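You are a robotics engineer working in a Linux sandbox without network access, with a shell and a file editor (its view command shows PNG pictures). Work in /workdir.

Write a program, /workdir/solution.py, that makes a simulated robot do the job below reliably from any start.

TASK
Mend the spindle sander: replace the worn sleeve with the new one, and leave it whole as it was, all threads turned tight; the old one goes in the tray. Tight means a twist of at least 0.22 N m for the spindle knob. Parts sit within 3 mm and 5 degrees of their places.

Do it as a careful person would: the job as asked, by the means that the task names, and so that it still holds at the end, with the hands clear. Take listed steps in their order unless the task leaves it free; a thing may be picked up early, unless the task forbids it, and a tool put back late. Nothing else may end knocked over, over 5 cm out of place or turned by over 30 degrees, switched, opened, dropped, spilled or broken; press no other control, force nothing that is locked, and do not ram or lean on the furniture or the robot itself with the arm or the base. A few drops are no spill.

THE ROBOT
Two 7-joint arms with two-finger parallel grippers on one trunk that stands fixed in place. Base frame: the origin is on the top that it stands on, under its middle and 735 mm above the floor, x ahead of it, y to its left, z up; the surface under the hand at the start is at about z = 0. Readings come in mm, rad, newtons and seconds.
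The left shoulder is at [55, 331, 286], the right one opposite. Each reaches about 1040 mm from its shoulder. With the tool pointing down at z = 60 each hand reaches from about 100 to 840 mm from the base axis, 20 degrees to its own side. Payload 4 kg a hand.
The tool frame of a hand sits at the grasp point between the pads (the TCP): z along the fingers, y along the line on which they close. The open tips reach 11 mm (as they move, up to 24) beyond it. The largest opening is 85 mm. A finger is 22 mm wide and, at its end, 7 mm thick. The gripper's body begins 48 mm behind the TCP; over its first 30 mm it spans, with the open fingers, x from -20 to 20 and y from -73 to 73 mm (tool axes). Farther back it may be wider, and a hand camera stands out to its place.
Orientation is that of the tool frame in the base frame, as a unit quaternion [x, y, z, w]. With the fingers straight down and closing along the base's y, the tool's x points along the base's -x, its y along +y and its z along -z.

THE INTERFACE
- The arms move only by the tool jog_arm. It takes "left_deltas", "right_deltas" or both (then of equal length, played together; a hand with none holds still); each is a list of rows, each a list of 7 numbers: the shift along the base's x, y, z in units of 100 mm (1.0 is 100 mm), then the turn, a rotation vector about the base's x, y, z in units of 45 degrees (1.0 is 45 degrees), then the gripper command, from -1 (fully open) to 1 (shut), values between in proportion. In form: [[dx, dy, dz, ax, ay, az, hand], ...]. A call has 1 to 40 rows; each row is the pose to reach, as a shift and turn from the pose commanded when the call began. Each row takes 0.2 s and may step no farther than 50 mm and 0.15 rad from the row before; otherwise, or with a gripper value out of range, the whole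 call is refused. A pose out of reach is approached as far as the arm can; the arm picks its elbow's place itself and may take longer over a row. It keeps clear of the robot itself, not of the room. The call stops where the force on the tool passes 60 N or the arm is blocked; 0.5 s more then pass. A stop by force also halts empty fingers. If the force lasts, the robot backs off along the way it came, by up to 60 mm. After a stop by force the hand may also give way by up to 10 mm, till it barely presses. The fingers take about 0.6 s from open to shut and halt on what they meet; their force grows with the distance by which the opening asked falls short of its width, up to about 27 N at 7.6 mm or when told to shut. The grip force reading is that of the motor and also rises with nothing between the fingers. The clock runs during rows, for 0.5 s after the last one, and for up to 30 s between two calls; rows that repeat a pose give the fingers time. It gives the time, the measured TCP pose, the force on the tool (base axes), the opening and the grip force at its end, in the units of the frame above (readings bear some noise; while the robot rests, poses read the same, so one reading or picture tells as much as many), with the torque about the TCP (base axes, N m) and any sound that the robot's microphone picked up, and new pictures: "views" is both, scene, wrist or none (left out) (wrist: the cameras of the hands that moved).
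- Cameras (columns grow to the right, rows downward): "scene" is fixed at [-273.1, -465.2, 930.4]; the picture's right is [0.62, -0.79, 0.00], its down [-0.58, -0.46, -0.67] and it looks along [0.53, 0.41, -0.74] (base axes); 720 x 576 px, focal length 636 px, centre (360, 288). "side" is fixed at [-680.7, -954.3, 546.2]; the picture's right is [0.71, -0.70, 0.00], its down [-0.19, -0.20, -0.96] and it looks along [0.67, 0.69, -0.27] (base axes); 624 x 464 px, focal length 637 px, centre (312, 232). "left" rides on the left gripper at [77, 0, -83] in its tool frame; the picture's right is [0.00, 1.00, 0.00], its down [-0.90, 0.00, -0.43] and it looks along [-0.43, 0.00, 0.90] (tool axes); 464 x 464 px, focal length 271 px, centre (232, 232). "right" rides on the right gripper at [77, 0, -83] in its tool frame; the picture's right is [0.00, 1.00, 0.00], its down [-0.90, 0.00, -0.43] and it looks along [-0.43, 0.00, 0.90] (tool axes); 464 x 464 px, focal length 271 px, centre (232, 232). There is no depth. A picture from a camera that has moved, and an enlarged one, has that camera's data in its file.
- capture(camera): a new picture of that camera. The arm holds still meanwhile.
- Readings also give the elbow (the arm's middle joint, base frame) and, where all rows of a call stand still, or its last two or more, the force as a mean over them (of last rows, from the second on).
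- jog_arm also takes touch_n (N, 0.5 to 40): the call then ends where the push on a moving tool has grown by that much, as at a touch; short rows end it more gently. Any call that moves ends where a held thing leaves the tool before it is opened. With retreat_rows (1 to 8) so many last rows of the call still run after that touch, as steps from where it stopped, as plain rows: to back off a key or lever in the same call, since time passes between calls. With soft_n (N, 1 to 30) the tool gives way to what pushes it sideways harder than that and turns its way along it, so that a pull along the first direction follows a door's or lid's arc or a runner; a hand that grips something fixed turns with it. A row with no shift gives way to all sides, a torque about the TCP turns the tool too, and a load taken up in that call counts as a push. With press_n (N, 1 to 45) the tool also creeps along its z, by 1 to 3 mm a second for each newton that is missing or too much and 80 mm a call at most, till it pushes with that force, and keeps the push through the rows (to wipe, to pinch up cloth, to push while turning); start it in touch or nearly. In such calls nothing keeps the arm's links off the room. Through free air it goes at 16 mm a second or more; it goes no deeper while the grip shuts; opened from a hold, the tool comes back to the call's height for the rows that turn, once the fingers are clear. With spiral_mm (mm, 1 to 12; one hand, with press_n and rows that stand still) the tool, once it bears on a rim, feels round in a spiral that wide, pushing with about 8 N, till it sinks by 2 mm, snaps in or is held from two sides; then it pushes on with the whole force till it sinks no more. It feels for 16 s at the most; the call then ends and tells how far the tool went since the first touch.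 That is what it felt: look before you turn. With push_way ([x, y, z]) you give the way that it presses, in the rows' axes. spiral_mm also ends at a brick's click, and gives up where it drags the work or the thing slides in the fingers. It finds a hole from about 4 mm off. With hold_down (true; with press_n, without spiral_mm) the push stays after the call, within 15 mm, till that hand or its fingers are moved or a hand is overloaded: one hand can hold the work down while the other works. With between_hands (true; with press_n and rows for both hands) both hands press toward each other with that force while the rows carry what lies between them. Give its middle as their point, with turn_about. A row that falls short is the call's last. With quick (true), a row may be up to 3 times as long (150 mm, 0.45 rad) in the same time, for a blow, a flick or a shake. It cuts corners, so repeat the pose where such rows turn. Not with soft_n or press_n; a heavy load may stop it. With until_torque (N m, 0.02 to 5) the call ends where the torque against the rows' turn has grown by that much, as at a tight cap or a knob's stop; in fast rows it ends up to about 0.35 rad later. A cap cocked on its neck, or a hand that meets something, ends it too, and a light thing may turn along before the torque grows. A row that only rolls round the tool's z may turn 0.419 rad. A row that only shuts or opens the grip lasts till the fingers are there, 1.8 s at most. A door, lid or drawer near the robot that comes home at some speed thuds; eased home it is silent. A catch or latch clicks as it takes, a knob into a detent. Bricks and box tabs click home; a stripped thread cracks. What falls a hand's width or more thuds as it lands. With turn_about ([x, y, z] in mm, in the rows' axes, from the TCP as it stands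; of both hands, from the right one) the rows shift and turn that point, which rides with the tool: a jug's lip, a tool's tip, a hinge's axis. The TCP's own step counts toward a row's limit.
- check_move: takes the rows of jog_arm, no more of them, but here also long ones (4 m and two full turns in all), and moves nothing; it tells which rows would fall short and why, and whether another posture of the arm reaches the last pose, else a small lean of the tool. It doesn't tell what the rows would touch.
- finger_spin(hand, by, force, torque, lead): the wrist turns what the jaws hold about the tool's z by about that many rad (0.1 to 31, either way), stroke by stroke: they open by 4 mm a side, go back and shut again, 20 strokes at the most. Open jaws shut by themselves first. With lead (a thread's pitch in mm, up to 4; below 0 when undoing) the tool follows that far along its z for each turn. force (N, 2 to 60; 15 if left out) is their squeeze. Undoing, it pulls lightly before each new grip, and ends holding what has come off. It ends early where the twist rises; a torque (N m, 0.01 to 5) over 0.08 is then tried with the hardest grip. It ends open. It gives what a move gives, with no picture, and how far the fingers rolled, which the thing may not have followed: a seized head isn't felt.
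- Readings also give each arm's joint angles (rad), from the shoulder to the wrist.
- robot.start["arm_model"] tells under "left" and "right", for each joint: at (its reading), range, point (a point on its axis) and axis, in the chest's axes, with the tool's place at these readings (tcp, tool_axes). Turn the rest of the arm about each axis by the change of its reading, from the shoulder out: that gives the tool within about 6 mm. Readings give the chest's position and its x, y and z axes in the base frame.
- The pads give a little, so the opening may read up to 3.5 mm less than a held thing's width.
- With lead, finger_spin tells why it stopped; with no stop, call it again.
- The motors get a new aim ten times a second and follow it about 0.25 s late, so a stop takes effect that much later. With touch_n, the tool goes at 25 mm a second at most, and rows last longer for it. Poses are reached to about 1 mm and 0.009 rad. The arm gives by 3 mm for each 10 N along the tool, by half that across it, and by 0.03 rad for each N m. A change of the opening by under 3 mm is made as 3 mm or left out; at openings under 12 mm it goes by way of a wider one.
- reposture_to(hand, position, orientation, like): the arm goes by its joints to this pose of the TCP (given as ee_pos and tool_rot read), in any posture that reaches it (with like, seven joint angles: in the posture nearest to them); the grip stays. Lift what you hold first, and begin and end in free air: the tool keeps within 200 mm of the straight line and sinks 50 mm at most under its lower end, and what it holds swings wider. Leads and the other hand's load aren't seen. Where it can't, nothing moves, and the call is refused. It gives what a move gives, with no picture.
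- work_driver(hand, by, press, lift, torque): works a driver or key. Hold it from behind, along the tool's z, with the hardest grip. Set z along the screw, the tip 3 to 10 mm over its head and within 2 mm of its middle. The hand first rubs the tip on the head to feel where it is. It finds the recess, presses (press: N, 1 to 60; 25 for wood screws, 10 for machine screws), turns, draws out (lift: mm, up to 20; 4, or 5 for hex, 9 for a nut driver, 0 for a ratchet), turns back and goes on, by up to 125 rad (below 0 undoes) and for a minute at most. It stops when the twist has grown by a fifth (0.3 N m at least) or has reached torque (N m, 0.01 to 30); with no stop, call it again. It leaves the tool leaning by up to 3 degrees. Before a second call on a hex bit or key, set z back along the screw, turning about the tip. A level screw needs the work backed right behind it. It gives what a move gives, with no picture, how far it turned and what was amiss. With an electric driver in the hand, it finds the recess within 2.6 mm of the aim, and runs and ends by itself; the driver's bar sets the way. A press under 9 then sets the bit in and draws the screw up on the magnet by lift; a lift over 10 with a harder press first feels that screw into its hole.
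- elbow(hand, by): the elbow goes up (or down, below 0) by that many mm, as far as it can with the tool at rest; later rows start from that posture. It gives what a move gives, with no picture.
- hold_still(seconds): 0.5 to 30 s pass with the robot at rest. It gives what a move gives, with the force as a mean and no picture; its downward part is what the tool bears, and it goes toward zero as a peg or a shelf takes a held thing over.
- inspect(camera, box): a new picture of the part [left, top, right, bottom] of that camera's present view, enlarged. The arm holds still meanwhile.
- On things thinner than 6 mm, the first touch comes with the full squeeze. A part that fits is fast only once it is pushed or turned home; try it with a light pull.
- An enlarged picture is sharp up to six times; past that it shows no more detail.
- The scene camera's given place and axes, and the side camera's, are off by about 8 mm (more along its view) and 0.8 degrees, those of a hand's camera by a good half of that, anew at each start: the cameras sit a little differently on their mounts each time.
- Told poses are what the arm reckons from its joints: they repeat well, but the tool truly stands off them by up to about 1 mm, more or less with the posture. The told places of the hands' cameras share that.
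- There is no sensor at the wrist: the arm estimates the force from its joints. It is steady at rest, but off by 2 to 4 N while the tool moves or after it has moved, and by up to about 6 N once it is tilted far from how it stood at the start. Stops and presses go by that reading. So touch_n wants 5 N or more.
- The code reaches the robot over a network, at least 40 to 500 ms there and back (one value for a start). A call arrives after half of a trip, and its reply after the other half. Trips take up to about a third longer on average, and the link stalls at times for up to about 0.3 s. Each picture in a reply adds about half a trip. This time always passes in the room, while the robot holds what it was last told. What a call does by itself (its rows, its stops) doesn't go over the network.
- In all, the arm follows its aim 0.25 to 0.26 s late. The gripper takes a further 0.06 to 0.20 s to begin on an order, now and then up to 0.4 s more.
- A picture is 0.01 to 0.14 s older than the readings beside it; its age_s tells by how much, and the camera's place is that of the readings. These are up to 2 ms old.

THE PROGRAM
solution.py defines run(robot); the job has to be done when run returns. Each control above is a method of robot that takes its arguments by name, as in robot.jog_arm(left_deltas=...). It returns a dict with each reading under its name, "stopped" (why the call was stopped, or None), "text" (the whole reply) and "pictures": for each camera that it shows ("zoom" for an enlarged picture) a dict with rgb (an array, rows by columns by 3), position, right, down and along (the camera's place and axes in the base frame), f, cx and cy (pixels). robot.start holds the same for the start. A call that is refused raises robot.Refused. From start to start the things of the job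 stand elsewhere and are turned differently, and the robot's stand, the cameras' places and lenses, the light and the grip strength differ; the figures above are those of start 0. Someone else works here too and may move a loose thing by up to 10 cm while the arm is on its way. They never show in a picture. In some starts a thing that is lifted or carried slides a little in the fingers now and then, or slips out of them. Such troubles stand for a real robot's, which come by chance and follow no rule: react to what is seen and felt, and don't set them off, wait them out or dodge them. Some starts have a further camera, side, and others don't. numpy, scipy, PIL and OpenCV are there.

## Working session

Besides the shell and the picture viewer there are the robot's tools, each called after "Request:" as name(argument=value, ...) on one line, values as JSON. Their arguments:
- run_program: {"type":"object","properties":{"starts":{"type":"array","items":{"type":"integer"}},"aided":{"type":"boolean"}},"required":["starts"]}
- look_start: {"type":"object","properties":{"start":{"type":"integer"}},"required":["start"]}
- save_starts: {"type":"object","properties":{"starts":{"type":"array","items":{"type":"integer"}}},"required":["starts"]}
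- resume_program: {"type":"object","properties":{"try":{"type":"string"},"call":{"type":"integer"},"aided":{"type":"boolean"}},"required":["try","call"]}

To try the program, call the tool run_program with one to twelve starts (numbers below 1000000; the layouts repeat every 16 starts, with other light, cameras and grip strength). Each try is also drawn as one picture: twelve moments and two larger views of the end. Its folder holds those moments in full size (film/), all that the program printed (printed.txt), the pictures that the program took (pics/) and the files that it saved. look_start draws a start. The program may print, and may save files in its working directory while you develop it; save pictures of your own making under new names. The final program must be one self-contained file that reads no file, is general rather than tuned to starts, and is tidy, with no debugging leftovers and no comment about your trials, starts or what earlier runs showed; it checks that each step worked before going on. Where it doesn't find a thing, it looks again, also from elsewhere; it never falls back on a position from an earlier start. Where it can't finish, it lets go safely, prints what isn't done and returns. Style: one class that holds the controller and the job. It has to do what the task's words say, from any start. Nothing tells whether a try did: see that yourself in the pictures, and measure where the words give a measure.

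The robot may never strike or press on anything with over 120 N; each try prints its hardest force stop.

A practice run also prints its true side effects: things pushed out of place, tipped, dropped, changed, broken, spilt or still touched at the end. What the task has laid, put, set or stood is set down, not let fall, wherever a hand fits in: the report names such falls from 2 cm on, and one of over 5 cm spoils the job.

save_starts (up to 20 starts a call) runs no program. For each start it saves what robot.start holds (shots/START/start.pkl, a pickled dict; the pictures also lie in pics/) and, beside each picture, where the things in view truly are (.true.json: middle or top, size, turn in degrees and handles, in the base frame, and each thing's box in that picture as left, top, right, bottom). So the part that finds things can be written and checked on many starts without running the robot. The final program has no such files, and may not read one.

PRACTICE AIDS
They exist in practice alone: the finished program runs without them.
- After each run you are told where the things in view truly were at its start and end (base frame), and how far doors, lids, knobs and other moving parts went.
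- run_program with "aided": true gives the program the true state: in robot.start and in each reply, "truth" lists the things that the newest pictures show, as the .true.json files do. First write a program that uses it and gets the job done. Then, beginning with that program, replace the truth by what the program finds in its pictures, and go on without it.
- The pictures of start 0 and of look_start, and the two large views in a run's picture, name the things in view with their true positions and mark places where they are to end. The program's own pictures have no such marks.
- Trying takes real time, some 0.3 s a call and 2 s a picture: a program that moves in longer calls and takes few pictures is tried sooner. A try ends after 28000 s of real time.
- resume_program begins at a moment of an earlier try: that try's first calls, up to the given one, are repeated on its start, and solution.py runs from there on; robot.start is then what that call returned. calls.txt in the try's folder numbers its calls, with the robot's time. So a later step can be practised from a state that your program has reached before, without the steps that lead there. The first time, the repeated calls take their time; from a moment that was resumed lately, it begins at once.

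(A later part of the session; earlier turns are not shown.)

```bash
cd /workdir; cat dev/truthdev.py dev/b.sh dev/mock.py dev/m1.py mont.py
```

```text
import pickle, functools, traceback
np.set_printoptions(precision=1, suppress=True, linewidth=200)
_log = open('log.txt', 'w')
def log(*a): print(*a, file=_log, flush=True)
NAMES = {'spindle guard': 'guard', 'spindle knob': 'knob', 'brass collar': 'collar', 'drum washer': 'washer', 'worn sleeve': 'worn sleeve',
         'new sleeve': 'new sleeve', 'tray': 'tray', 'leaflet': 'leaflet'}
class Spy:
    """Logs the robot's calls."""
    def __init__(s, robot):
        s.r = robot; s.start = robot.start; s.Refused = robot.Refused; s.truth = {}; s.n = 0; s.up(s.start)
    def up(s, r):
        for t in r.get('truth') or []:
            if t['name'] in NAMES: s.truth[NAMES[t['name']]] = t
    def __getattr__(s, k):
        f = getattr(s.r, k)
        def g(**kw):
            r = f(**kw); s.n += 1; s.up(r)
            if 'right_ee_pos' in r:
                h = 'left' if 'left_deltas' in kw or kw.get('hand') == 'left' else 'right'
                R = Rotation.from_quat(r[h + '_tool_rot']).as_matrix()
                extra = [l.replace("the force on the tool changed by as much as was asked; the commanded pose now lies on the row's line, as far along as the tool got", "TOUCH")[:200]
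                         for l in r['text'].split('\n') if not l.startswith(('left_', 'right_', 'time', 'chest', 'hardest', 'stops so')) and 'joints allow' not in l]
                log(f"  {s.n} {k[:3]}{len(kw.get(h+'_deltas', []))} t={r['time']} p={r[h+'_ee_pos']} y={heading(R@DOWN):.0f} l={np.degrees(np.arccos(-R[2,2]*.9999999)):.1f} F={r[h+'_wrist_force']} Tz={r[h+'_ft_torque'][2]} w={r[h+'_width']} el={np.round(r[h+'_elbow']).astype(int)} q7={r[h+'_joint angles'][6]:.2f}", *extra)
            return r
        return g
def truth_pose(n, t):
    yaw = t['yaw'] + 90; c = np.array(t['centre'], float)
    p = frame((c[0], c[1], t['foot_top_z'][0]), yaw)
    return p @ frame((PINS - 32, 0, 0)) if n == 'guard' else p
class Aided(SanderMender):
    def snap(s, tag):
        r = s.robot.capture(camera='right'); c = r['pictures']['right']
        s.records.append(dict(tag=tag, n=s.robot.n, tool=s.tool(), width=s.reading['right_width'], rgb=cv2.imencode('.png', c['rgb'])[1], f=c['f'], cx=c['cx'], cy=c['cy'],
                              held=s.held, in_hand=s.in_hand, place=dict(s.place), fitted=set(s.fitted), truth={NAMES[t['name']]: t for t in r['truth'] if t['name'] in NAMES}, mount=s.mount,
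                              left=(s.reading['left_joint angles'], s.reading['left_ee_pos'], s.reading['left_tool_rot'])))
        return s.records[-1]['truth']
    def survey(s):
        s.travel([frame((260, 50, 400), 0, DOWN)]); s.snap('survey')
        T = s.robot.truth
        k = T.get('knob') or T.get('washer') or T['worn sleeve']
        s.place['sander'] = frame((*k['centre'][:2], 0), k['yaw'] + 90)
        for n in s.fitted: s.place[n] = s.seat(n)
        for n in ('tray', 'leaflet'):
            if n in T: s.place[n] = truth_pose(n, T[n])
        S = s.place['sander']; s.park_left()
        for p, yaw in (((20, 40, 300), -90), ((-20, -110, 330), -150), ((-10, 0, 290), -180), ((0, 0, 300), -255), ((10, 120, 340), -150), ((60, 0, 300), 0)):
            try: s.travel([S @ frame(p, yaw, DOWN)]); s.snap('survey')
            except InterruptedError as e: log('survey', p, e)
        for n in ('tray', 'leaflet', 'new sleeve'):
            if n in T: s.place[n] = truth_pose(n, T[n])
    def search(s, name):
        s.snap('search ' + name); s.robot.capture(camera='scene')
        try:
            s.travel([s.place['sander'] @ frame((0, 0, 330), y, DOWN) for y in (-90, -150)]); s.snap('search ' + name)
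        except InterruptedError: pass
        t = s.robot.truth[name]; log('SEARCH', name, t)
        if t['tilt'] > 8 and not (t['tilt'] > 172 and name != 'knob'):
            for d, y in (((0, 0), -90), ((40, 0), -170), ((0, 0), -20)):
                try: s.travel([frame((t['centre'][0] + d[0], t['centre'][1] + d[1], z), y, DOWN) for z in (170, 220, 280)]); s.snap('fallen ' + name)
                except InterruptedError: pass
            raise RuntimeError('fallen ' + name)
        s.place[name] = truth_pose(name, t)
        if name in THINGS and 'seat' in THINGS[name] and np.linalg.norm((s.place[name] - s.seat(name))[:2, 3]) < 4: s.fitted.add(name)
    def confirm(s, name):
        T = s.snap('confirm ' + name)
        if name not in T:
            log('NOT SEEN', name); del s.place[name]; return False
        p = truth_pose(name, T[name]); d = p[:3, 3] - s.place[name][:3, 3]
        if T[name]['tilt'] > 8 and not (T[name]['tilt'] > 172 and name != 'knob'):
            del s.place[name]; return False
        if np.linalg.norm(d) > 2.5: log('MOVED', name, d, T[name])
        if name in s.fitted and name != 'knob': return True
        if name in s.fitted: p[:2, 3] = s.place[name][:2, 3]
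        if name in ('knob', 'guard', 'tray') or np.linalg.norm(d) > 1:
            if name not in ('knob', 'guard', 'tray'): p[:3, :3] = s.place[name][:3, :3]
            s.place[name] = p
        return True
    def between_fingers(s, name):
        T = s.snap('between ' + name)
        if name in T and np.linalg.norm(truth_pose(name, T[name])[:3, 3] - s.place[name][:3, 3]) > 3:
            log('MOVED LATE', name, T[name]); return False
        return True
    def gauge(s):
        T = s.snap('gauge ' + s.held); t = T.get(s.held)
        if t:
            c = local(s.tool(), t['centre']); e = mapped(s.in_hand, (32 - PINS if s.held == 'guard' else 0, 0, THINGS[s.held]['height'] / 2))
            if np.linalg.norm(c - e) > 2.2 or t['tilt'] > 1:
                log('SLID', s.held, c - e, t)
                s.in_hand = shifted(s.in_hand, (c - e) * (1, 0, 1))
def traced(name):
    f = getattr(Aided, name)
    def g(s, *a, **k):
        log(name.upper(), *[x for x in a if isinstance(x, str)])
        try: return f(s, *a, **k)
        except InterruptedError as e: log('INTERRUPTED in', name, e); raise
    setattr(Aided, name, g)
for _n in ('take', 'set_aside', 'put_in_tray', 'fit', 'unscrew', 'run_down', 'recover', 'survey'): traced(_n)
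def run(robot):
    m = Aided(Spy(robot)); m.records = []
    try: m.run(); log('DONE'); m.snap('end')
    except Exception as e: log(traceback.format_exc()); log('FAILED', repr(e))
    pickle.dump(m.records, open('records.pkl', 'wb'))
cd /workdir/dev; cat geo.py shapes.py consts.py motion.py job.py truthdev.py > ../solution.py
"""Kinematic stand-in for the robot, to try the planner offline."""
import sys,pickle,json,time,os,numpy as np
sys.path.insert(0,'/workdir'); os.makedirs('/tmp/mock',exist_ok=True); os.chdir('/tmp/mock')
import solution as S
from solution import *
class Mock:
    Refused=ValueError
    def __init__(s,n):
        s.start=pickle.load(open(f'/workdir/shots/{n}/start.pkl','rb')); s.T={}
        for cam in s.start['pictures']:
            for t in json.load(open(f'/workdir/shots/{n}/pics/000_{cam}.true.json'))['things']: s.T[t['name']]=t
        s.start['truth']=list(s.T.values()); s.r=dict(s.start); s.k=SanderMender(s); s.cmd=dict(s.k.aim); s.t=0; s.turn=0; s.qs=[]
    def capture(s,camera):
        return dict(pictures=s.start['pictures'],truth=[])
    def finger_spin(s,**k):
        s.r=dict(s.r); s.r['stopped']='the torque asked for'; return s.r
    def elbow(s,hand,by):
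        q=np.array(s.r[hand+'_joint angles'],float); goal=s.k.kinematics(hand,q)[0]; lo,hi=np.transpose(s.start['arm_model'][hand]['range'])
        for i in range(600):
            T,P,A=s.k.kinematics(hand,q); J=np.hstack([np.cross(A,T[:3,3]-P)/1000,A]).T
            n=np.linalg.svd(J)[2][-1]; g=np.cross(A[:3],P[3]-P[:3])[:,2]@n[:3]
            if abs(g)<3: break
            q2=q+0.01*np.sign(g)*n+np.linalg.pinv(J)@np.r_[(goal-T)[:3,3]/1000,turn_between(T,goal)]
            if (q2<lo).any() or (q2>hi).any(): break
            q=q2
        s.r=dict(s.r); s.r[hand+'_joint angles']=q; s.r[hand+'_elbow']=P[3]; s.t+=2.5; s.r['text']='ELBOW'; s.ne=getattr(s,'ne',0)+1
        return s.r
    def jog_arm(s,**kw):
        h='left' if 'left_deltas' in kw else 'right'; rows=np.array(kw[h+'_deltas']); assert len(rows)<=40
        a=s.cmd[h]; path=[frame(a[:3,3]+r[:3]*100,axes=rotation(r[3:6]*np.pi/4)@a[:3,:3]) for r in rows]; stop=None; m=s.m
        for p,q in zip([a]+path,path):
            v=turn_between(p,q); roll=np.linalg.norm(np.cross(v,q[:3,2]))<0.005
            assert np.linalg.norm((q-p)[:3,3])<50 and np.linalg.norm(v)<(0.419 if roll else 0.15),(v,rows)
        if 'touch_n' in kw and m.held:
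            f=sys._getframe()
            while f.f_code.co_name!='lower_onto': f=f.f_back
            z=f.f_locals['goal'][2,3]
            for i,p in enumerate(path):
                if p[2,3]<=z: path=path[:i]+[shifted(p,UP*(z-p[2,3]))]; stop='touch'; break
        if 'until_torque' in kw and m.place['knob'][2,3]<135: path=path[:len(path)//2]; stop='torque'
        s.k.reading=s.r; jm=S.JOINT_MARGIN; S.JOINT_MARGIN=jm*0; tr=s.k.follow(h,path); S.JOINT_MARGIN=jm
        assert tr is not None
        r=s.r=dict(s.r); s.cmd[h]=p=path[-1]; s.t+=0.2*len(path)+0.8; s.qs+=list(tr[1][:,3]) if h=='right' else []
        f=sys._getframe(); names=[]
        while f: names.append(f.f_code.co_name); f=f.f_back
        pos=p[:3,3].copy()
        if 'on_thread' in names and rows[0,2]>0 and (m.place['knob'][2,3]<142.5 or m.held): pos[2]-=3
        r.update({h+'_ee_pos':np.round(pos,1).tolist(),h+'_tool_rot':Rotation.from_matrix(p[:3,:3]).as_quat(),h+'_joint angles':tr[0][-1],h+'_elbow':tr[1][-1,3],'stopped':stop,'text':'','time':round(s.t,1),'truth':[]})
        w=(1-rows[-1,6])*42.5
        if w<1:
            if 'close_on' in names:
                f=sys._getframe()
                while f.f_code.co_name!='close_on': f=f.f_back
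                w=THINGS[f.f_locals['name']]['grip'][1]
            else: w=r[h+'_width']
        r[h+'_width']=round(w,1)
        return r
class Dry(Aided):
    def snap(s,tag): return {}
    def confirm(s,n): return True
if __name__=='__main__':
    for n in map(int,sys.argv[1:]):
        t0=time.time(); r=Mock(n); m=r.m=Dry(Spy(r)); S.log('=== start',n)
        parks={}
        lg=m.let_go
        def let_go(t,lg=lg):
            if m.held not in m.fitted: parks[m.held]=np.r_[local(m.place['sander'],t[:3,3])[:2],heading(t)].round().astype(int).tolist()
            lg(t)
        m.let_go=let_go
        try: m.run(); res='ok'
        except Exception as e: res=repr(e); S.log(traceback.format_exc())
        el=local(m.place['sander'],np.array(r.qs)) if 'sander' in m.place else np.zeros((1,3))
        print(n,res,round(r.t),'s',m.robot.n,'calls',getattr(r,'ne',0),'elb cpu',round(time.time()-t0,1),'elbow u',el[:,0].min().round(),el[:,0].max().round(),parks,flush=True)
from geo import *
import json
from scipy.optimize import least_squares
np.set_printoptions(precision=2,suppress=True,linewidth=200)
def load(f):
    j=json.load(open(f+'.json')); rgb=cv2.imread(f+'.png')[:,:,::-1].copy()
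    return dict(rgb=rgb,img=cv2.GaussianBlur(rgb.astype(np.float32),(0,0),0.7),told=frame(j['position'],axes=np.c_[j['right'],j['down'],j['along']]),f=j['f'],centre=np.array([j['cx'],j['cy']])-0.5)
def visible(E,T,cam,sil=True):
    X=mapped(T,E[:,0]); D=E[:,1:]@T[:3,:3].T; v=cam[:3,3]-X
    a=(D[:,1]*v).sum(1)>0; b=(D[:,2]*v).sum(1)>0
    return (a!=b) if sil else (a!=b)|((a|b)&(((D[:,1]*D[:,2]).sum(1)<0.7)|(np.abs(E[:,2,2])>0.5)))
def match(view,cam,X,t,L):
    p=project(view,cam,X); d=project(view,cam,X+0.1*t)-p; d/=np.linalg.norm(d,axis=1)[:,None]; n=np.c_[-d[:,1],d[:,0]]
    s=np.arange(-L-1,L+1.01,0.5)
    prof=sample(view['img'],p[:,None,None]+s[None,:,None,None]*n[:,None,None]+np.array([-1,0,1])[None,None,:,None]*d[:,None,None]).mean(2)
    g=np.linalg.norm(prof[:,2:]-prof[:,:-2],axis=-1); s=s[1:-1]
    k=np.argmax((g*np.exp(-0.5*(s/L)**2))[:,1:-1],1)+1; i=np.arange(len(k))
    a,b,c=g[i,k-1],g[i,k],g[i,k+1]; off=s[k]+0.5*np.clip(0.5*(a-c)/np.minimum(a-2*b+c,-1e-6),-1,1)
    H,W=view['img'].shape[:2]
    ok=(b>5)&(p.min(1)>3)&(p[:,0]<W-4)&(p[:,1]<H-4)
    return p+n*off[:,None],n,ok
def draw(view,cam,X,sc=2,img=None,col=(0,255,0)):
    if img is None: img=cv2.resize(view['rgb'],None,fx=sc,fy=sc,interpolation=cv2.INTER_CUBIC)
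    for p in project(view,cam,X):
        if abs(p).max()<5000: cv2.circle(img,tuple(int(v) for v in np.round(((p+0.5)*sc-0.5)*8)),6,col,-1,cv2.LINE_AA,3)
    return img
if __name__=='__main__':
    V=[load('../runs/016_start0/pics/'+k+'_right') for k in('009','010','011','013')]
    def model(x):
        h,a,b,w=x[9:13]
        return np.vstack([edges(rectangle(-h,h,-h,h),31.9,32,4),edges(np.vstack([[[b,-w],[b,w]],circle(w,13,centre=(a+w,0),arc=(90,270))]),164,169,3)])
    x=np.r_[np.zeros(6),186,32,-7,106,-25,76,25]
    def poses(x): return frame(x[:3],axes=rotation(x[3:6]/100)),frame((x[6],x[7],0),x[8])
    for L in(10,8,5,3,2,2):
        M,S=poses(x); E=model(x); obs=[]
        for v in V:
            cam=v['told']@M; vis=np.where(visible(E,S,cam))[0]
            q,n,ok=match(v,cam,mapped(S,E[vis,0]),E[vis,1]@S[:3,:3].T,L); obs.append((vis[ok],q[ok],n[ok]))
        x0=x.copy(); J=[]
        for k in range(9,13):
            y=x.copy(); y[k]+=1e-4; J.append((model(y)[:,0]-E[:,0])/1e-4)
        def res(x):
            M,S=poses(x); X=E[:,0]+np.tensordot(x[9:]-x0[9:],np.array(J),1)
            return np.concatenate([((project(v,v['told']@M,mapped(S,X[i]))-q)*n).sum(1) for v,(i,q,n) in zip(V,obs)])
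        r=least_squares(res,x,loss='cauchy',f_scale=L/6); x=r.x; print(L,x,np.median(abs(r.fun)))
    np.save('cal0.npy',x)
    M,S=poses(x); E=model(x)
    ims=[draw(v,v['told']@M,mapped(S,E[visible(E,S,v['told']@M),0]),1.5) for v in V]
    cv2.imwrite('../pics/m1.png',np.vstack([np.hstack(ims[:2]),np.hstack(ims[2:])])[:,:,::-1])
import sys
from PIL import Image
out=sys.argv[1]; cols=int(sys.argv[2]); sc=float(sys.argv[3]); fs=sys.argv[4:]
ims=[Image.open(f).convert('RGB') for f in fs]
ims=[i.resize((int(i.width*sc),int(i.height*sc)),Image.LANCZOS) for i in ims]
w=max(i.width for i in ims);h=max(i.height for i in ims)
rows=(len(ims)+cols-1)//cols
M=Image.new('RGB',(w*cols,h*rows))
for k,i in enumerate(ims): M.paste(i,((k%cols)*w,(k//cols)*h))
M.save(out)
```

```bash
cd /workdir/runs; for s in 20 21 22 23 24 25 26 27 28 29 30 33; do echo "=== $s"; grep -E "^(INTERRUPTED|SLID|MOVED|SEARCH|FAILED|NOT SEEN|DONE|survey )" 018_start$s/log.txt | cut -c1-260 | head -24; done; ls 018_start20
```

```text
=== 20
INTERRUPTED in take no clear way was found
INTERRUPTED in fit no clear way was found
INTERRUPTED in fit no clear way was found
SLID new sleeve [-28.7   0.7 101.2] {'name': 'new sleeve', 'centre': [50.0, -112.0, 37.0], 'size': [43.0, 43.0, 74.0], 'yaw': 156.0, 'tilt': 0, 'foot_top_z': [0.0, 74.0]}
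INTERRUPTED in fit no clear way was found
INTERRUPTED in recover the new sleeve left the fingers
FAILED InterruptedError('the new sleeve left the fingers')
=== 21
INTERRUPTED in fit the new sleeve didn't go on
INTERRUPTED in fit the new sleeve didn't go on
INTERRUPTED in fit the new sleeve didn't go on
INTERRUPTED in fit the new sleeve didn't go on
INTERRUPTED in fit the new sleeve didn't go on
INTERRUPTED in fit the new sleeve didn't go on
FAILED RuntimeError(InterruptedError("the new sleeve didn't go on"))
=== 22
INTERRUPTED in fit the collar left the fingers
SEARCH collar {'name': 'brass collar', 'centre': [173.0, 205.0, 39.0], 'size': [26.0, 26.0, 14.0], 'yaw': -91.0, 'tilt': 180, 'foot_top_z': [32.0, 46.0]}
SLID collar [-0.4 -0.3  0.1] {'name': 'brass collar', 'centre': [173.0, 205.0, 64.0], 'size': [26.0, 26.0, 14.0], 'yaw': -91.0, 'tilt': 180, 'foot_top_z': [57.0, 71.0]}
SLID collar [-0.3 -0.3 -0.8] {'name': 'brass collar', 'centre': [186.0, 132.0, 166.0], 'size': [26.0, 26.0, 14.0], 'yaw': 38.0, 'tilt': 180, 'foot_top_z': [159.0, 173.0]}
DONE
=== 23
INTERRUPTED in fit no clear way was found
INTERRUPTED in fit no clear way was found
SEARCH guard {'name': 'spindle guard', 'centre': [359.0, 164.0, 24.0], 'size': [50.0, 116.0, 137.0], 'yaw': 175.0, 'tilt': 64, 'foot_top_z': [-58.0, 106.0]}
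FAILED RuntimeError('fallen guard')
=== 24
SLID knob [4.7 0.8 0.5] {'name': 'spindle knob', 'centre': [180.0, 32.0, 172.0], 'size': [40.0, 38.0, 26.0], 'yaw': 49.0, 'tilt': 1, 'foot_top_z': [159.0, 185.0]}
DONE
=== 25
INTERRUPTED in set_aside the washer left the fingers
SEARCH washer {'name': 'drum washer', 'centre': [364.0, 231.0, 4.0], 'size': [46.0, 46.0, 8.0], 'yaw': -43.0, 'tilt': 0, 'foot_top_z': [0.0, 8.0]}
INTERRUPTED in fit the new sleeve didn't go on
INTERRUPTED in fit the new sleeve didn't go on
DONE
=== 26
DONE
=== 27
INTERRUPTED in fit the new sleeve didn't go on
SLID new sleeve [ 0.4  0.1 -0.4] {'name': 'new sleeve', 'centre': [186.0, 130.0, 199.0], 'size': [43.0, 43.0, 74.0], 'yaw': -172.0, 'tilt': 2, 'foot_top_z': [161.0, 237.0]}
SLID new sleeve [-0.3 -0.3  0.4] {'name': 'new sleeve', 'centre': [186.0, 132.0, 195.0], 'size': [43.0, 43.0, 74.0], 'yaw': -172.0, 'tilt': 2, 'foot_top_z': [158.0, 233.0]}
SLID new sleeve [ 0.4  0.1 -0.7] {'name': 'new sleeve', 'centre': [185.0, 132.0, 158.0], 'size': [43.0, 43.0, 74.0], 'yaw': -172.0, 'tilt': 2, 'foot_top_z': [120.0, 196.0]}
SLID new sleeve [-0.   0.2  0. ] {'name': 'new sleeve', 'centre': [186.0, 132.0, 157.0], 'size': [43.0, 43.0, 74.0], 'yaw': -172.0, 'tilt': 2, 'foot_top_z': [119.0, 194.0]}
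INTERRUPTED in fit the new sleeve didn't go on
SLID new sleeve [-0.3  0.5  0.9] {'name': 'new sleeve', 'centre': [186.0, 129.0, 198.0], 'size': [43.0, 43.0, 74.0], 'yaw': -172.0, 'tilt': 2, 'foot_top_z': [160.0, 236.0]}
SLID new sleeve [ 0.7  0.  -0.9] {'name': 'new sleeve', 'centre': [186.0, 133.0, 196.0], 'size': [43.0, 43.0, 74.0], 'yaw': -172.0, 'tilt': 2, 'foot_top_z': [158.0, 234.0]}
SLID new sleeve [-0.8  0.1  0.2] {'name': 'new sleeve', 'centre': [185.0, 131.0, 158.0], 'size': [43.0, 43.0, 74.0], 'yaw': -172.0, 'tilt': 2, 'foot_top_z': [120.0, 195.0]}
DONE
=== 28
FAILED RuntimeError("the knob doesn't come off")
=== 29
INTERRUPTED in unscrew the fingers didn't close on the knob
INTERRUPTED in take the fingers didn't close on the knob
SEARCH knob {'name': 'spindle knob', 'centre': [42.0, 52.0, 16.0], 'size': [40.0, 38.0, 26.0], 'yaw': -56.0, 'tilt': 54, 'foot_top_z': [-12.0, 44.0]}
FAILED RuntimeError('fallen knob')
=== 30
INTERRUPTED in fit no clear way was found
INTERRUPTED in fit no clear way was found
INTERRUPTED in fit no clear way was found
SLID new sleeve [-0.7 -0.3  0.1] {'name': 'new sleeve', 'centre': [185.0, 31.0, 155.0], 'size': [43.0, 43.0, 74.0], 'yaw': 158.0, 'tilt': 2, 'foot_top_z': [118.0, 193.0]}
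SLID new sleeve [-0.9  0.5 -0.7] {'name': 'new sleeve', 'centre': [186.0, 34.0, 156.0], 'size': [43.0, 43.0, 74.0], 'yaw': 158.0, 'tilt': 2, 'foot_top_z': [118.0, 194.0]}
INTERRUPTED in fit the new sleeve didn't go on
SLID new sleeve [0.9 0.6 0.9] {'name': 'new sleeve', 'centre': [186.0, 30.0, 197.0], 'size': [43.0, 43.0, 74.0], 'yaw': 158.0, 'tilt': 2, 'foot_top_z': [159.0, 235.0]}
SLID new sleeve [ 1.  -0.2 -0.6] {'name': 'new sleeve', 'centre': [185.0, 32.0, 197.0], 'size': [43.0, 43.0, 74.0], 'yaw': 158.0, 'tilt': 3, 'foot_top_z': [158.0, 235.0]}
INTERRUPTED in fit the guard left the fingers
SEARCH guard {'name': 'spindle guard', 'centre': [334.0, 15.0, 69.0], 'size': [50.0, 116.0, 137.0], 'yaw': 177.0, 'tilt': 0, 'foot_top_z': [0.0, 137.0]}
DONE
=== 33
INTERRUPTED in survey no clear way was found
FAILED InterruptedError('no clear way was found')
calls.txt
film
film.png
log.txt
pics
printed.txt
records.pkl
solution.py
```

```bash
cd /workdir/runs; echo 20; tail -32 018_start20/log.txt | cut -c1-230 | head -22; echo 33; head -5 018_start33/log.txt| cut -c1-230; echo 28; sed -n '/^UNSCREW/,$p' 018_start28/log.txt | head -24 | cut -c1-230
```

```text
20
  File "solution.py", line 522, in carry_over
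    goal = self.travel([shifted(pose, UP * hover) for pose in goals], drop=hover + 3)
  File "solution.py", line 419, in travel
    raise InterruptedError("no clear way was found")
InterruptedError: no clear way was found

During handling of the above exception, another exception occurred:

Traceback (most recent call last):
  File "solution.py", line 870, in run
    try: m.run(); log('DONE'); m.snap('end')
         ~~~~~^^
  File "solution.py", line 763, in run
    self.move(name, put)
    ~~~~~~~~~^^^^^^^^^^^
  File "solution.py", line 744, in move
    self.recover(name)
    ~~~~~~~~~~~~^^^^^^
  File "solution.py", line 864, in g
    try: return f(s, *a, **k)
                ~^^^^^^^^^^^^
  File "solution.py", line 750, in recover
33
SURVEY
INTERRUPTED in survey no clear way was found
Traceback (most recent call last):
  File "solution.py", line 870, in run
    try: m.run(); log('DONE'); m.snap('end')
28
UNSCREW
  37 jog1 t=70.2 p=[186.4, 131.9, 165.4] y=-115 l=0.2 F=[0.8, -0.4, -0.8] Tz=0.0 w=57.1 el=[  78 -111  645] q7=0.01 head pan, tilt: [0.255, 1.175]
  38 jog18 t=74.8 p=[185.9, 132.1, 164.9] y=65 l=0.1 F=[0.7, -1.0, -0.4] Tz=-0.11 w=57.1 el=[-44 -52 584] q7=-2.67 head pan, tilt: [0.255, 1.175]
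  39 jog2 t=76.7 p=[186.3, 132.0, 165.3] y=65 l=0.1 F=[1.3, -2.0, 0.1] Tz=-0.07 w=40.0 el=[-44 -52 585] q7=-2.67 head pan, tilt: [0.255, 1.175]
  40 jog2 t=78.2 p=[186.3, 132.0, 165.3] y=65 l=0.1 F=[1.6, -1.9, -0.2] Tz=-0.09 w=40.0 el=[-44 -52 585] q7=-2.66 head pan, tilt: [0.255, 1.175]
  41 jog2 t=79.7 p=[186.3, 132.0, 165.3] y=65 l=0.1 F=[1.9, 0.4, -9.1] Tz=-0.04 w=40.0 el=[-44 -53 585] q7=-2.67 head pan, tilt: [0.255, 1.175]
  42 jog1 t=81.0 p=[186.3, 132.0, 165.3] y=65 l=0.1 F=[0.4, -1.8, -0.7] Tz=-0.06 w=40.0 el=[-44 -53 585] q7=-2.67 head pan, tilt: [0.255, 1.175]
  43 jog2 t=82.8 p=[186.3, 132.0, 165.3] y=65 l=0.1 F=[0.7, -1.1, -0.1] Tz=-0.1 w=57.7 el=[-44 -53 585] q7=-2.67 head pan, tilt: [0.255, 1.175]
  44 jog1 t=84.0 p=[186.3, 132.0, 165.3] y=65 l=0.1 F=[0.6, -0.9, -0.1] Tz=-0.1 w=57.7 el=[-44 -53 585] q7=-2.67 head pan, tilt: [0.255, 1.175]
  45 jog3 t=85.6 p=[186.3, 132.0, 165.3] y=65 l=0.1 F=[0.6, -0.9, 0.0] Tz=-0.1 w=57.7 el=[-44 -53 585] q7=-2.67 head pan, tilt: [0.255, 1.175]
  46 jog2 t=87.4 p=[185.8, 131.4, 164.7] y=65 l=0.0 F=[0.7, -4.1, 1.1] Tz=0.04 w=40.0 el=[-44 -53 585] q7=-2.67 head pan, tilt: [0.255, 1.175]
  47 jog2 t=88.9 p=[185.8, 131.4, 164.7] y=65 l=0.0 F=[0.8, -4.2, 1.1] Tz=0.02 w=40.0 el=[-44 -52 585] q7=-2.67 head pan, tilt: [0.255, 1.175]
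  48 jog2 t=90.3 p=[185.8, 131.4, 164.7] y=65 l=0.0 F=[2.0, -3.5, -6.9] Tz=0.02 w=40.0 el=[-44 -52 585] q7=-2.67 head pan, tilt: [0.255, 1.175]
  49 jog1 t=91.5 p=[185.8, 131.4, 164.7] y=65 l=0.0 F=[1.1, -5.2, 0.2] Tz=0.02 w=40.0 el=[-44 -52 585] q7=-2.67 head pan, tilt: [0.255, 1.175]
  50 jog2 t=93.1 p=[185.5, 132.5, 164.7] y=65 l=0.0 F=[1.1, -1.1, 0.1] Tz=0.02 w=57.7 el=[-44 -52 584] q7=-2.67 head pan, tilt: [0.255, 1.175]
  51 jog1 t=94.3 p=[185.5, 132.5, 164.7] y=65 l=0.0 F=[0.9, -1.0, 0.1] Tz=0.02 w=57.7 el=[-44 -52 584] q7=-2.67 head pan, tilt: [0.255, 1.175]
  52 jog3 t=96.0 p=[185.7, 131.6, 164.7] y=65 l=0.0 F=[0.8, -0.6, 0.2] Tz=-0.1 w=57.7 el=[-44 -53 585] q7=-2.67 head pan, tilt: [0.255, 1.175]
  53 jog2 t=98.2 p=[185.7, 131.6, 165.8] y=65 l=0.0 F=[1.2, -1.7, 2.9] Tz=0.02 w=40.0 el=[-44 -53 585] q7=-2.67 head pan, tilt: [0.255, 1.175]
  54 jog2 t=99.8 p=[185.7, 131.6, 165.8] y=65 l=0.0 F=[1.0, -1.5, 2.7] Tz=0.01 w=40.0 el=[-44 -53 585] q7=-2.67 head pan, tilt: [0.255, 1.175]
  55 jog2 t=101.2 p=[185.7, 131.6, 165.8] y=65 l=0.0 F=[1.9, -0.1, -5.3] Tz=0.01 w=40.0 el=[-44 -53 585] q7=-2.67 head pan, tilt: [0.255, 1.175]
  56 jog1 t=102.3 p=[185.7, 131.6, 165.8] y=65 l=0.0 F=[1.1, -1.7, 0.1] Tz=-0.01 w=40.0 el=[-44 -53 585] q7=-2.67 head pan, tilt: [0.255, 1.175]
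  57 jog2 t=104.1 p=[185.7, 131.3, 164.8] y=65 l=0.0 F=[0.8, -1.1, 0.2] Tz=0.07 w=57.7 el=[-44 -53 585] q7=-2.67 head pan, tilt: [0.255, 1.175]
  58 jog1 t=105.4 p=[185.7, 131.3, 164.7] y=65 l=0.0 F=[0.8, -0.9, 0.3] Tz=0.07 w=57.7 el=[-44 -53 585] q7=-2.67 head pan, tilt: [0.255, 1.175]
  59 jog3 t=107.0 p=[186.5, 132.6, 165.6] y=65 l=0.0 F=[1.0, -1.0, 0.0] Tz=-0.02 w=57.7 el=[-43 -52 585] q7=-2.67 head pan, tilt: [0.255, 1.175]
```

```bash
cd /workdir/runs; echo 29;  sed -n '/^UNSCREW/,/^SEARCH/p' 018_start29/log.txt | tail -22 | cut -c1-230; echo 21; sed -n '/^TAKE new/,$p' 018_start21/log.txt | head -30 | cut -c1-230
```

```text
29
  90 jog1 t=200.4 p=[185.6, 31.9, 174.6] y=29 l=0.2 F=[9.7, 1.3, 0.8] Tz=0.16 w=39.9 el=[ 197 -221  669] q7=2.06
  91 jog2 t=202.3 p=[185.7, 32.0, 174.6] y=29 l=0.2 F=[0.6, -0.4, -0.5] Tz=0.17 w=56.7 el=[ 197 -221  669] q7=2.06
  92 jog1 t=203.2 p=[185.7, 32.0, 174.6] y=29 l=0.2 F=[0.6, -0.5, -0.5] Tz=0.16 w=56.7 el=[ 197 -221  669] q7=2.06
  93 jog28 t=209.5 p=[181.3, 30.3, 173.4] y=101 l=0.7 F=[-0.6, -0.1, 0.3] Tz=0.19 w=56.7 el=[  64 -182  680] q7=-2.44
  94 jog2 t=210.9 p=[186.1, 31.7, 175.4] y=101 l=1.0 F=[8.0, 0.8, 2.1] Tz=0.24 w=39.9 el=[  64 -183  680] q7=-2.44
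  95 jog27 t=217.1 p=[185.8, 31.9, 175.5] y=29 l=0.1 F=[10.6, 2.3, 1.3] Tz=0.25 w=39.9 el=[ 195 -223  670] q7=2.06
  96 jog2 t=218.2 p=[180.9, 29.3, 177.2] y=29 l=0.9 F=[1.0, 0.5, -0.6] Tz=0.25 w=39.9 el=[ 196 -223  669] q7=2.07
  97 jog1 t=219.1 p=[180.8, 29.7, 176.8] y=29 l=0.9 F=[0.7, -0.5, 4.1] Tz=0.23 w=39.9 el=[ 196 -223  669] q7=2.07
  98 jog2 t=220.7 p=[180.8, 29.7, 176.8] y=29 l=0.9 F=[0.9, 0.7, -0.3] Tz=0.22 w=56.7 el=[ 197 -223  669] q7=2.07 heard: thud
  99 jog1 t=221.6 p=[180.8, 29.7, 176.9] y=29 l=0.9 F=[1.1, 0.7, -0.3] Tz=0.22 w=56.7 el=[ 196 -223  669] q7=2.07
  100 jog28 t=227.9 p=[186.1, 32.3, 173.4] y=101 l=0.4 F=[0.4, -0.5, -0.4] Tz=0.0 w=56.7 el=[  63 -181  679] q7=-2.40
  101 jog2 t=229.8 p=[186.1, 32.3, 173.2] y=101 l=0.4 F=[0.4, -0.6, -0.3] Tz=0.0 w=0.0 el=[  63 -181  679] q7=-2.39
INTERRUPTED in unscrew the fingers didn't close on the knob
INTERRUPTED in take the fingers didn't close on the knob
RECOVER knob
  102 jog2 t=231.4 p=[186.1, 32.3, 173.2] y=101 l=0.4 F=[0.5, -0.7, -0.4] Tz=0.0 w=57.3 el=[  63 -181  679] q7=-2.39
  103 jog4 t=232.9 p=[186.4, 32.1, 213.4] y=101 l=0.4 F=[1.0, -0.3, -0.7] Tz=0.11 w=57.3 el=[  61 -206  688] q7=-2.44
  104 elb0 t=233.9 p=[186.3, 32.1, 213.4] y=101 l=0.4 F=[0.9, -0.2, -0.7] Tz=0.11 w=57.3 el=[  61 -205  688] q7=-2.44 right hand out of reach, approached as far as the arm can: row 1
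TAKE knob
  105 jog28 t=240.2 p=[185.8, 32.5, 220.7] y=-79 l=0.2 F=[0.7, -1.5, 0.3] Tz=0.24 w=57.3 el=[ 112 -229  691] q7=0.49
  109 jog4 t=242.5 p=[185.4, 32.1, 330.3] y=-97 l=0.2 F=[0.2, 0.7, -0.1] Tz=0.1 w=57.3 el=[  95 -263  700] q7=0.20
SEARCH knob {'name': 'spindle knob', 'centre': [42.0, 52.0, 16.0], 'size': [40.0, 38.0, 26.0], 'yaw': -56.0, 'tilt': 54, 'foot_top_z': [-12.0, 44.0]}
21
TAKE new sleeve
  144 jog17 t=286.5 p=[125.0, -156.7, 123.1] y=-91 l=28.2 F=[0.2, -0.5, 0.4] Tz=-0.06 w=60.7 el=[ 103 -163  670] q7=0.11
  146 jog2 t=287.8 p=[125.2, -156.8, 124.2] y=-91 l=28.1 F=[0.4, 0.2, 0.5] Tz=-0.15 w=60.7 el=[ 103 -165  670] q7=0.11
  147 jog12 t=290.9 p=[125.0, -158.1, 69.2] y=-91 l=27.7 F=[-0.1, -1.4, 1.5] Tz=-0.01 w=60.7 el=[ 115 -113  642] q7=0.08
  149 jog2 t=292.6 p=[125.0, -157.9, 69.5] y=-91 l=27.5 F=[-0.1, -1.4, 1.8] Tz=-0.01 w=38.7 el=[ 115 -113  642] q7=0.08
  150 jog3 t=293.9 p=[125.0, -157.5, 94.1] y=-91 l=27.5 F=[0.2, -1.4, 0.3] Tz=-0.17 w=38.7 el=[ 110 -139  657] q7=0.09
FIT new sleeve
  152 jog16 t=298.1 p=[185.9, 30.6, 227.7] y=-97 l=28.1 F=[-0.4, -2.4, 0.6] Tz=-0.11 w=38.7 el=[ 130 -101  632] q7=0.14
  154 jog2 t=299.4 p=[185.9, 31.5, 228.2] y=-97 l=27.3 F=[-0.4, -2.0, -0.7] Tz=-0.03 w=38.7 el=[ 130 -104  634] q7=0.14
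  155 jog34 t=303.2 p=[186.0, 31.0, 179.2] y=-97 l=27.3 F=[-0.3, -2.2, 1.5] Tz=-0.17 w=38.7 el=[132 -85 620] q7=0.15 stopped in row 15 (right hand): TOUCH
  156 jog1 t=304.0 p=[185.9, 30.9, 189.4] y=-97 l=27.1 F=[-0.1, -1.8, -0.8] Tz=-0.37 w=38.7 el=[131 -90 624] q7=0.15
  158 jog2 t=305.4 p=[185.9, 31.0, 189.0] y=-98 l=27.6 F=[-0.4, -1.8, -0.1] Tz=-0.29 w=38.7 el=[130 -88 623] q7=0.14
  159 jog26 t=307.6 p=[186.8, 31.3, 179.1] y=-97 l=27.6 F=[0.4, -0.8, 2.4] Tz=0.07 w=38.7 el=[134 -84 619] q7=0.15 stopped in row 8 (right hand): TOUCH
  160 jog1 t=308.4 p=[186.0, 31.2, 189.8] y=-97 l=27.6 F=[-0.4, -0.8, 0.4] Tz=-0.2 w=38.7 el=[133 -88 622] q7=0.15
  162 jog2 t=309.8 p=[187.7, 31.0, 189.4] y=-98 l=27.6 F=[-0.2, -0.5, -1.1] Tz=-0.14 w=38.7 el=[131 -88 622] q7=0.14
  163 jog26 t=311.9 p=[186.8, 31.3, 179.2] y=-97 l=27.3 F=[0.3, -3.3, 0.2] Tz=-0.12 w=38.7 el=[134 -85 620] q7=0.15 stopped in row 7 (right hand): TOUCH
  164 jog1 t=312.8 p=[188.3, 31.0, 189.6] y=-97 l=27.2 F=[-1.0, -1.6, -1.3] Tz=-0.07 w=38.7 el=[133 -90 623] q7=0.15
  166 jog2 t=314.1 p=[183.8, 31.2, 189.8] y=-97 l=27.7 F=[-0.1, -3.0, -0.1] Tz=-0.13 w=38.7 el=[131 -88 623] q7=0.14
  167 jog27 t=316.2 p=[183.9, 31.7, 181.2] y=-98 l=27.6 F=[0.0, -1.6, 3.1] Tz=-0.09 w=38.7 el=[133 -85 620] q7=0.13 stopped in row 7 (right hand): TOUCH
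  168 jog1 t=317.1 p=[183.8, 31.0, 189.9] y=-98 l=27.6 F=[-1.1, -0.4, -0.9] Tz=0.0 w=38.7 el=[132 -89 623] q7=0.13
  170 jog2 t=318.4 p=[185.1, 33.7, 189.5] y=-97 l=27.3 F=[-0.3, -2.3, -0.3] Tz=-0.23 w=38.7 el=[133 -88 622] q7=0.14
  171 jog26 t=320.7 p=[186.3, 32.6, 179.0] y=-97 l=27.7 F=[0.1, -2.5, 2.4] Tz=-0.17 w=38.7 el=[134 -83 618] q7=0.14 stopped in row 8 (right hand): TOUCH
  172 jog1 t=321.6 p=[186.4, 33.1, 189.7] y=-97 l=27.5 F=[-0.1, -2.1, -0.2] Tz=-0.08 w=38.7 el=[133 -87 622] q7=0.14
  174 jog2 t=322.9 p=[185.7, 28.9, 189.1] y=-97 l=27.7 F=[0.6, -1.1, 0.0] Tz=-0.1 w=38.7 el=[133 -90 623] q7=0.14
  175 jog26 t=325.0 p=[186.6, 29.0, 181.2] y=-97 l=27.2 F=[-0.5, -1.3, 2.4] Tz=-0.04 w=38.7 el=[135 -88 622] q7=0.14 stopped in row 7 (right hand): TOUCH
  176 jog1 t=325.9 p=[186.5, 28.5, 189.7] y=-97 l=27.2 F=[-0.6, -1.2, 0.8] Tz=-0.22 w=38.7 el=[134 -92 625] q7=0.14
INTERRUPTED in fit the new sleeve didn't go on
RECOVER new sleeve
  177 jog4 t=327.4 p=[186.6, 29.3, 229.1] y=-97 l=27.2 F=[-0.6, -0.9, -1.2] Tz=-0.21 w=38.7 el=[ 131 -106  635] q7=0.15
FIT new sleeve
```

```bash
cd /workdir/runs; sed -n '/^UNSCREW/,/^SEARCH/p' 018_start29/log.txt | head -58 | cut -c1-110 | sed 's/el=.*//' ; sed -n 36,40p 018_start29/calls.txt | cut -c1-300
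```

```text
UNSCREW
  36 jog1 t=56.0 p=[186.9, 32.3, 164.9] y=-115 l=0.4 F=[0.1, -0.9, 0.3] Tz=0.19 w=57.3 
  37 jog15 t=59.7 p=[185.7, 32.0, 164.7] y=101 l=0.3 F=[0.6, 0.2, -1.0] Tz=-0.06 w=57.3 
  38 jog2 t=61.7 p=[186.9, 32.3, 165.2] y=101 l=0.2 F=[2.7, 0.0, -0.7] Tz=0.03 w=39.9 
  39 jog27 t=67.8 p=[186.8, 32.3, 166.5] y=29 l=0.1 F=[4.9, -0.1, 0.1] Tz=0.17 w=39.9 
  40 jog2 t=68.9 p=[186.8, 32.3, 166.5] y=29 l=0.1 F=[5.5, 1.8, -7.0] Tz=0.17 w=39.9 
  41 jog1 t=69.8 p=[186.8, 32.3, 166.5] y=29 l=0.1 F=[4.8, -0.3, -0.3] Tz=0.22 w=39.9 
  42 jog2 t=71.9 p=[186.8, 32.3, 166.4] y=29 l=0.1 F=[0.9, -0.1, -0.2] Tz=0.2 w=57.6 
  43 jog1 t=72.8 p=[186.8, 32.3, 166.4] y=29 l=0.1 F=[0.9, -0.2, -0.2] Tz=0.2 w=57.6 
  44 jog28 t=79.1 p=[184.7, 31.3, 165.7] y=101 l=0.2 F=[1.4, -0.3, -0.5] Tz=0.04 w=57.6 
  45 jog2 t=80.6 p=[186.7, 31.8, 166.6] y=101 l=0.2 F=[4.7, -0.2, 1.5] Tz=0.15 w=39.9 
  46 jog27 t=86.7 p=[186.7, 32.3, 167.9] y=28 l=0.3 F=[4.9, -0.4, -0.1] Tz=0.16 w=39.9 
  47 jog2 t=87.8 p=[186.7, 32.3, 167.9] y=28 l=0.3 F=[5.2, 1.1, -4.7] Tz=0.16 w=39.9 
  48 jog1 t=88.7 p=[186.7, 32.3, 167.9] y=28 l=0.3 F=[4.9, -0.2, -0.2] Tz=0.15 w=39.9 
  49 jog2 t=90.5 p=[186.7, 32.3, 167.9] y=28 l=0.3 F=[0.5, -1.1, -0.1] Tz=0.2 w=57.6 
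  50 jog1 t=91.5 p=[186.7, 32.3, 167.9] y=28 l=0.3 F=[0.4, -1.1, 0.0] Tz=0.2 w=57.6 
  51 jog28 t=97.7 p=[184.2, 31.3, 166.6] y=101 l=0.2 F=[0.5, -1.5, 0.0] Tz=0.2 w=57.6 
  52 jog2 t=99.0 p=[186.9, 32.2, 167.6] y=101 l=0.4 F=[5.2, 0.7, 1.8] Tz=0.21 w=39.9 
  53 jog27 t=105.1 p=[186.8, 32.3, 168.6] y=29 l=0.1 F=[5.9, 0.8, 1.3] Tz=0.05 w=39.9 
  54 jog2 t=106.2 p=[186.8, 32.3, 168.6] y=29 l=0.0 F=[6.3, 2.7, -5.6] Tz=0.06 w=39.9 
  55 jog1 t=107.0 p=[186.8, 32.3, 168.6] y=29 l=0.0 F=[5.9, 1.0, 1.0] Tz=0.05 w=39.9 
  56 jog2 t=108.7 p=[186.8, 32.3, 168.5] y=29 l=0.0 F=[1.0, -0.7, 0.1] Tz=0.08 w=57.6 
  57 jog1 t=109.6 p=[186.9, 32.3, 168.6] y=29 l=0.0 F=[0.7, -0.8, 0.1] Tz=0.08 w=57.6 
  58 jog28 t=116.0 p=[182.8, 31.1, 168.0] y=101 l=0.2 F=[1.3, -0.5, 0.9] Tz=0.21 w=57.6 
  59 jog2 t=117.9 p=[186.9, 32.0, 169.0] y=101 l=0.4 F=[6.8, 1.1, 0.7] Tz=0.16 w=39.9 
  60 jog27 t=124.0 p=[186.8, 32.3, 170.2] y=29 l=0.2 F=[7.7, 3.2, 0.5] Tz=0.17 w=39.9 
  61 jog2 t=125.1 p=[186.8, 32.3, 170.2] y=29 l=0.2 F=[7.9, 5.2, -6.6] Tz=0.13 w=39.9 
  62 jog1 t=126.0 p=[186.8, 32.3, 170.2] y=29 l=0.2 F=[7.6, 3.3, 0.4] Tz=0.15 w=39.9 
  63 jog2 t=127.6 p=[186.9, 32.3, 170.1] y=29 l=0.1 F=[1.1, 0.9, -0.1] Tz=0.13 w=56.7 
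  64 jog1 t=128.5 p=[186.9, 32.3, 170.1] y=29 l=0.1 F=[1.1, 0.8, -0.2] Tz=0.13 w=56.7 
  65 jog28 t=134.8 p=[181.8, 31.1, 168.8] y=101 l=0.4 F=[0.1, -1.3, -0.3] Tz=0.13 w=56.7 
  66 jog2 t=136.3 p=[186.9, 32.2, 170.5] y=101 l=0.5 F=[7.2, 2.5, -0.3] Tz=0.28 w=39.9 
  67 jog27 t=142.4 p=[186.6, 32.3, 171.3] y=29 l=0.5 F=[10.7, 3.0, 1.2] Tz=0.08 w=39.9 
  68 jog2 t=143.5 p=[186.6, 32.3, 171.3] y=29 l=0.5 F=[9.5, 5.5, -3.4] Tz=0.14 w=39.9 
  69 jog1 t=144.4 p=[186.6, 32.3, 171.3] y=29 l=0.6 F=[10.9, 2.8, 0.7] Tz=0.12 w=39.9 
  70 jog2 t=146.5 p=[186.6, 32.3, 171.3] y=29 l=0.6 F=[1.6, 0.3, 0.3] Tz=0.12 w=57.6 
  71 jog1 t=147.3 p=[186.6, 32.3, 171.3] y=29 l=0.6 F=[1.4, 0.4, 0.3] Tz=0.12 w=57.6 
  72 jog28 t=153.6 p=[181.4, 30.3, 170.5] y=101 l=0.6 F=[0.9, -0.2, 0.3] Tz=0.19 w=57.6 
  73 jog2 t=154.9 p=[186.7, 31.6, 171.9] y=101 l=0.9 F=[8.2, 0.6, 3.1] Tz=0.18 w=39.9 
  74 jog27 t=161.0 p=[186.3, 32.2, 172.8] y=29 l=0.2 F=[9.7, 1.1, 3.4] Tz=0.04 w=39.9 
  75 jog2 t=162.1 p=[186.3, 32.2, 172.8] y=29 l=0.2 F=[10.3, 3.1, -3.8] Tz=0.06 w=39.9 
  76 jog1 t=163.0 p=[186.3, 32.2, 172.8] y=29 l=0.2 F=[9.9, 1.3, 3.4] Tz=0.05 w=39.9 
  77 jog2 t=164.9 p=[186.3, 32.2, 172.8] y=29 l=0.3 F=[0.5, -0.8, 0.7] Tz=0.09 w=57.6 
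  78 jog1 t=165.8 p=[186.3, 32.2, 172.8] y=29 l=0.3 F=[0.4, -0.9, 0.6] Tz=0.09 w=57.6 
  79 jog28 t=172.1 p=[180.9, 30.7, 170.3] y=101 l=0.8 F=[1.1, -0.7, 0.0] Tz=0.06 w=57.6 
  80 jog2 t=173.6 p=[186.5, 32.2, 172.2] y=101 l=1.0 F=[11.4, 3.4, -0.5] Tz=0.12 w=39.9 
  81 jog27 t=179.7 p=[186.6, 32.3, 173.0] y=29 l=0.3 F=[11.2, 3.1, 0.0] Tz=0.27 w=39.9 
  82 jog2 t=180.7 p=[186.6, 32.3, 173.0] y=29 l=0.2 F=[11.9, 4.5, -5.1] Tz=0.25 w=39.9 
  83 jog1 t=181.6 p=[186.6, 32.3, 173.0] y=29 l=0.4 F=[11.0, 3.2, -0.1] Tz=0.25 w=39.9 
  84 jog2 t=183.3 p=[186.6, 32.2, 172.9] y=29 l=0.2 F=[1.0, 0.2, -0.9] Tz=0.23 w=57.6 
  85 jog1 t=184.1 p=[186.6, 32.2, 172.9] y=29 l=0.2 F=[1.1, 0.2, -0.8] Tz=0.24 w=57.6 
  86 jog28 t=190.4 p=[180.4, 29.9, 172.4] y=101 l=0.6 F=[1.1, -0.4, -0.7] Tz=0.24 w=57.6 
  87 jog2 t=192.4 p=[186.9, 31.5, 174.5] y=101 l=0.9 F=[10.8, 0.5, 1.7] Tz=0.2 w=39.9 
  88 jog27 t=198.5 p=[185.5, 31.7, 174.7] y=29 l=0.2 F=[10.0, 1.8, 2.2] Tz=0.09 w=39.9 
  89 jog2 t=199.6 p=[185.5, 32.0, 176.4] y=29 l=0.2 F=[9.7, 2.4, -2.0] Tz=0.1 w=39.9 
  90 jog1 t=200.4 p=[185.6, 31.9, 174.6] y=29 l=0.2 F=[9.7, 1.3, 0.8] Tz=0.16 w=39.9 
  91 jog2 t=202.3 p=[185.7, 32.0, 174.6] y=29 l=0.2 F=[0.6, -0.4, -0.5] Tz=0.17 w=56.7 
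  92 jog1 t=203.2 p=[185.7, 32.0, 174.6] y=29 l=0.2 F=[0.6, -0.5, -0.5] Tz=0.16 w=56.7 
36 56.0 s jog_arm
37 59.7 s jog_arm
38 61.7 s jog_arm
39 67.8 s jog_arm
40 68.9 s jog_arm
```

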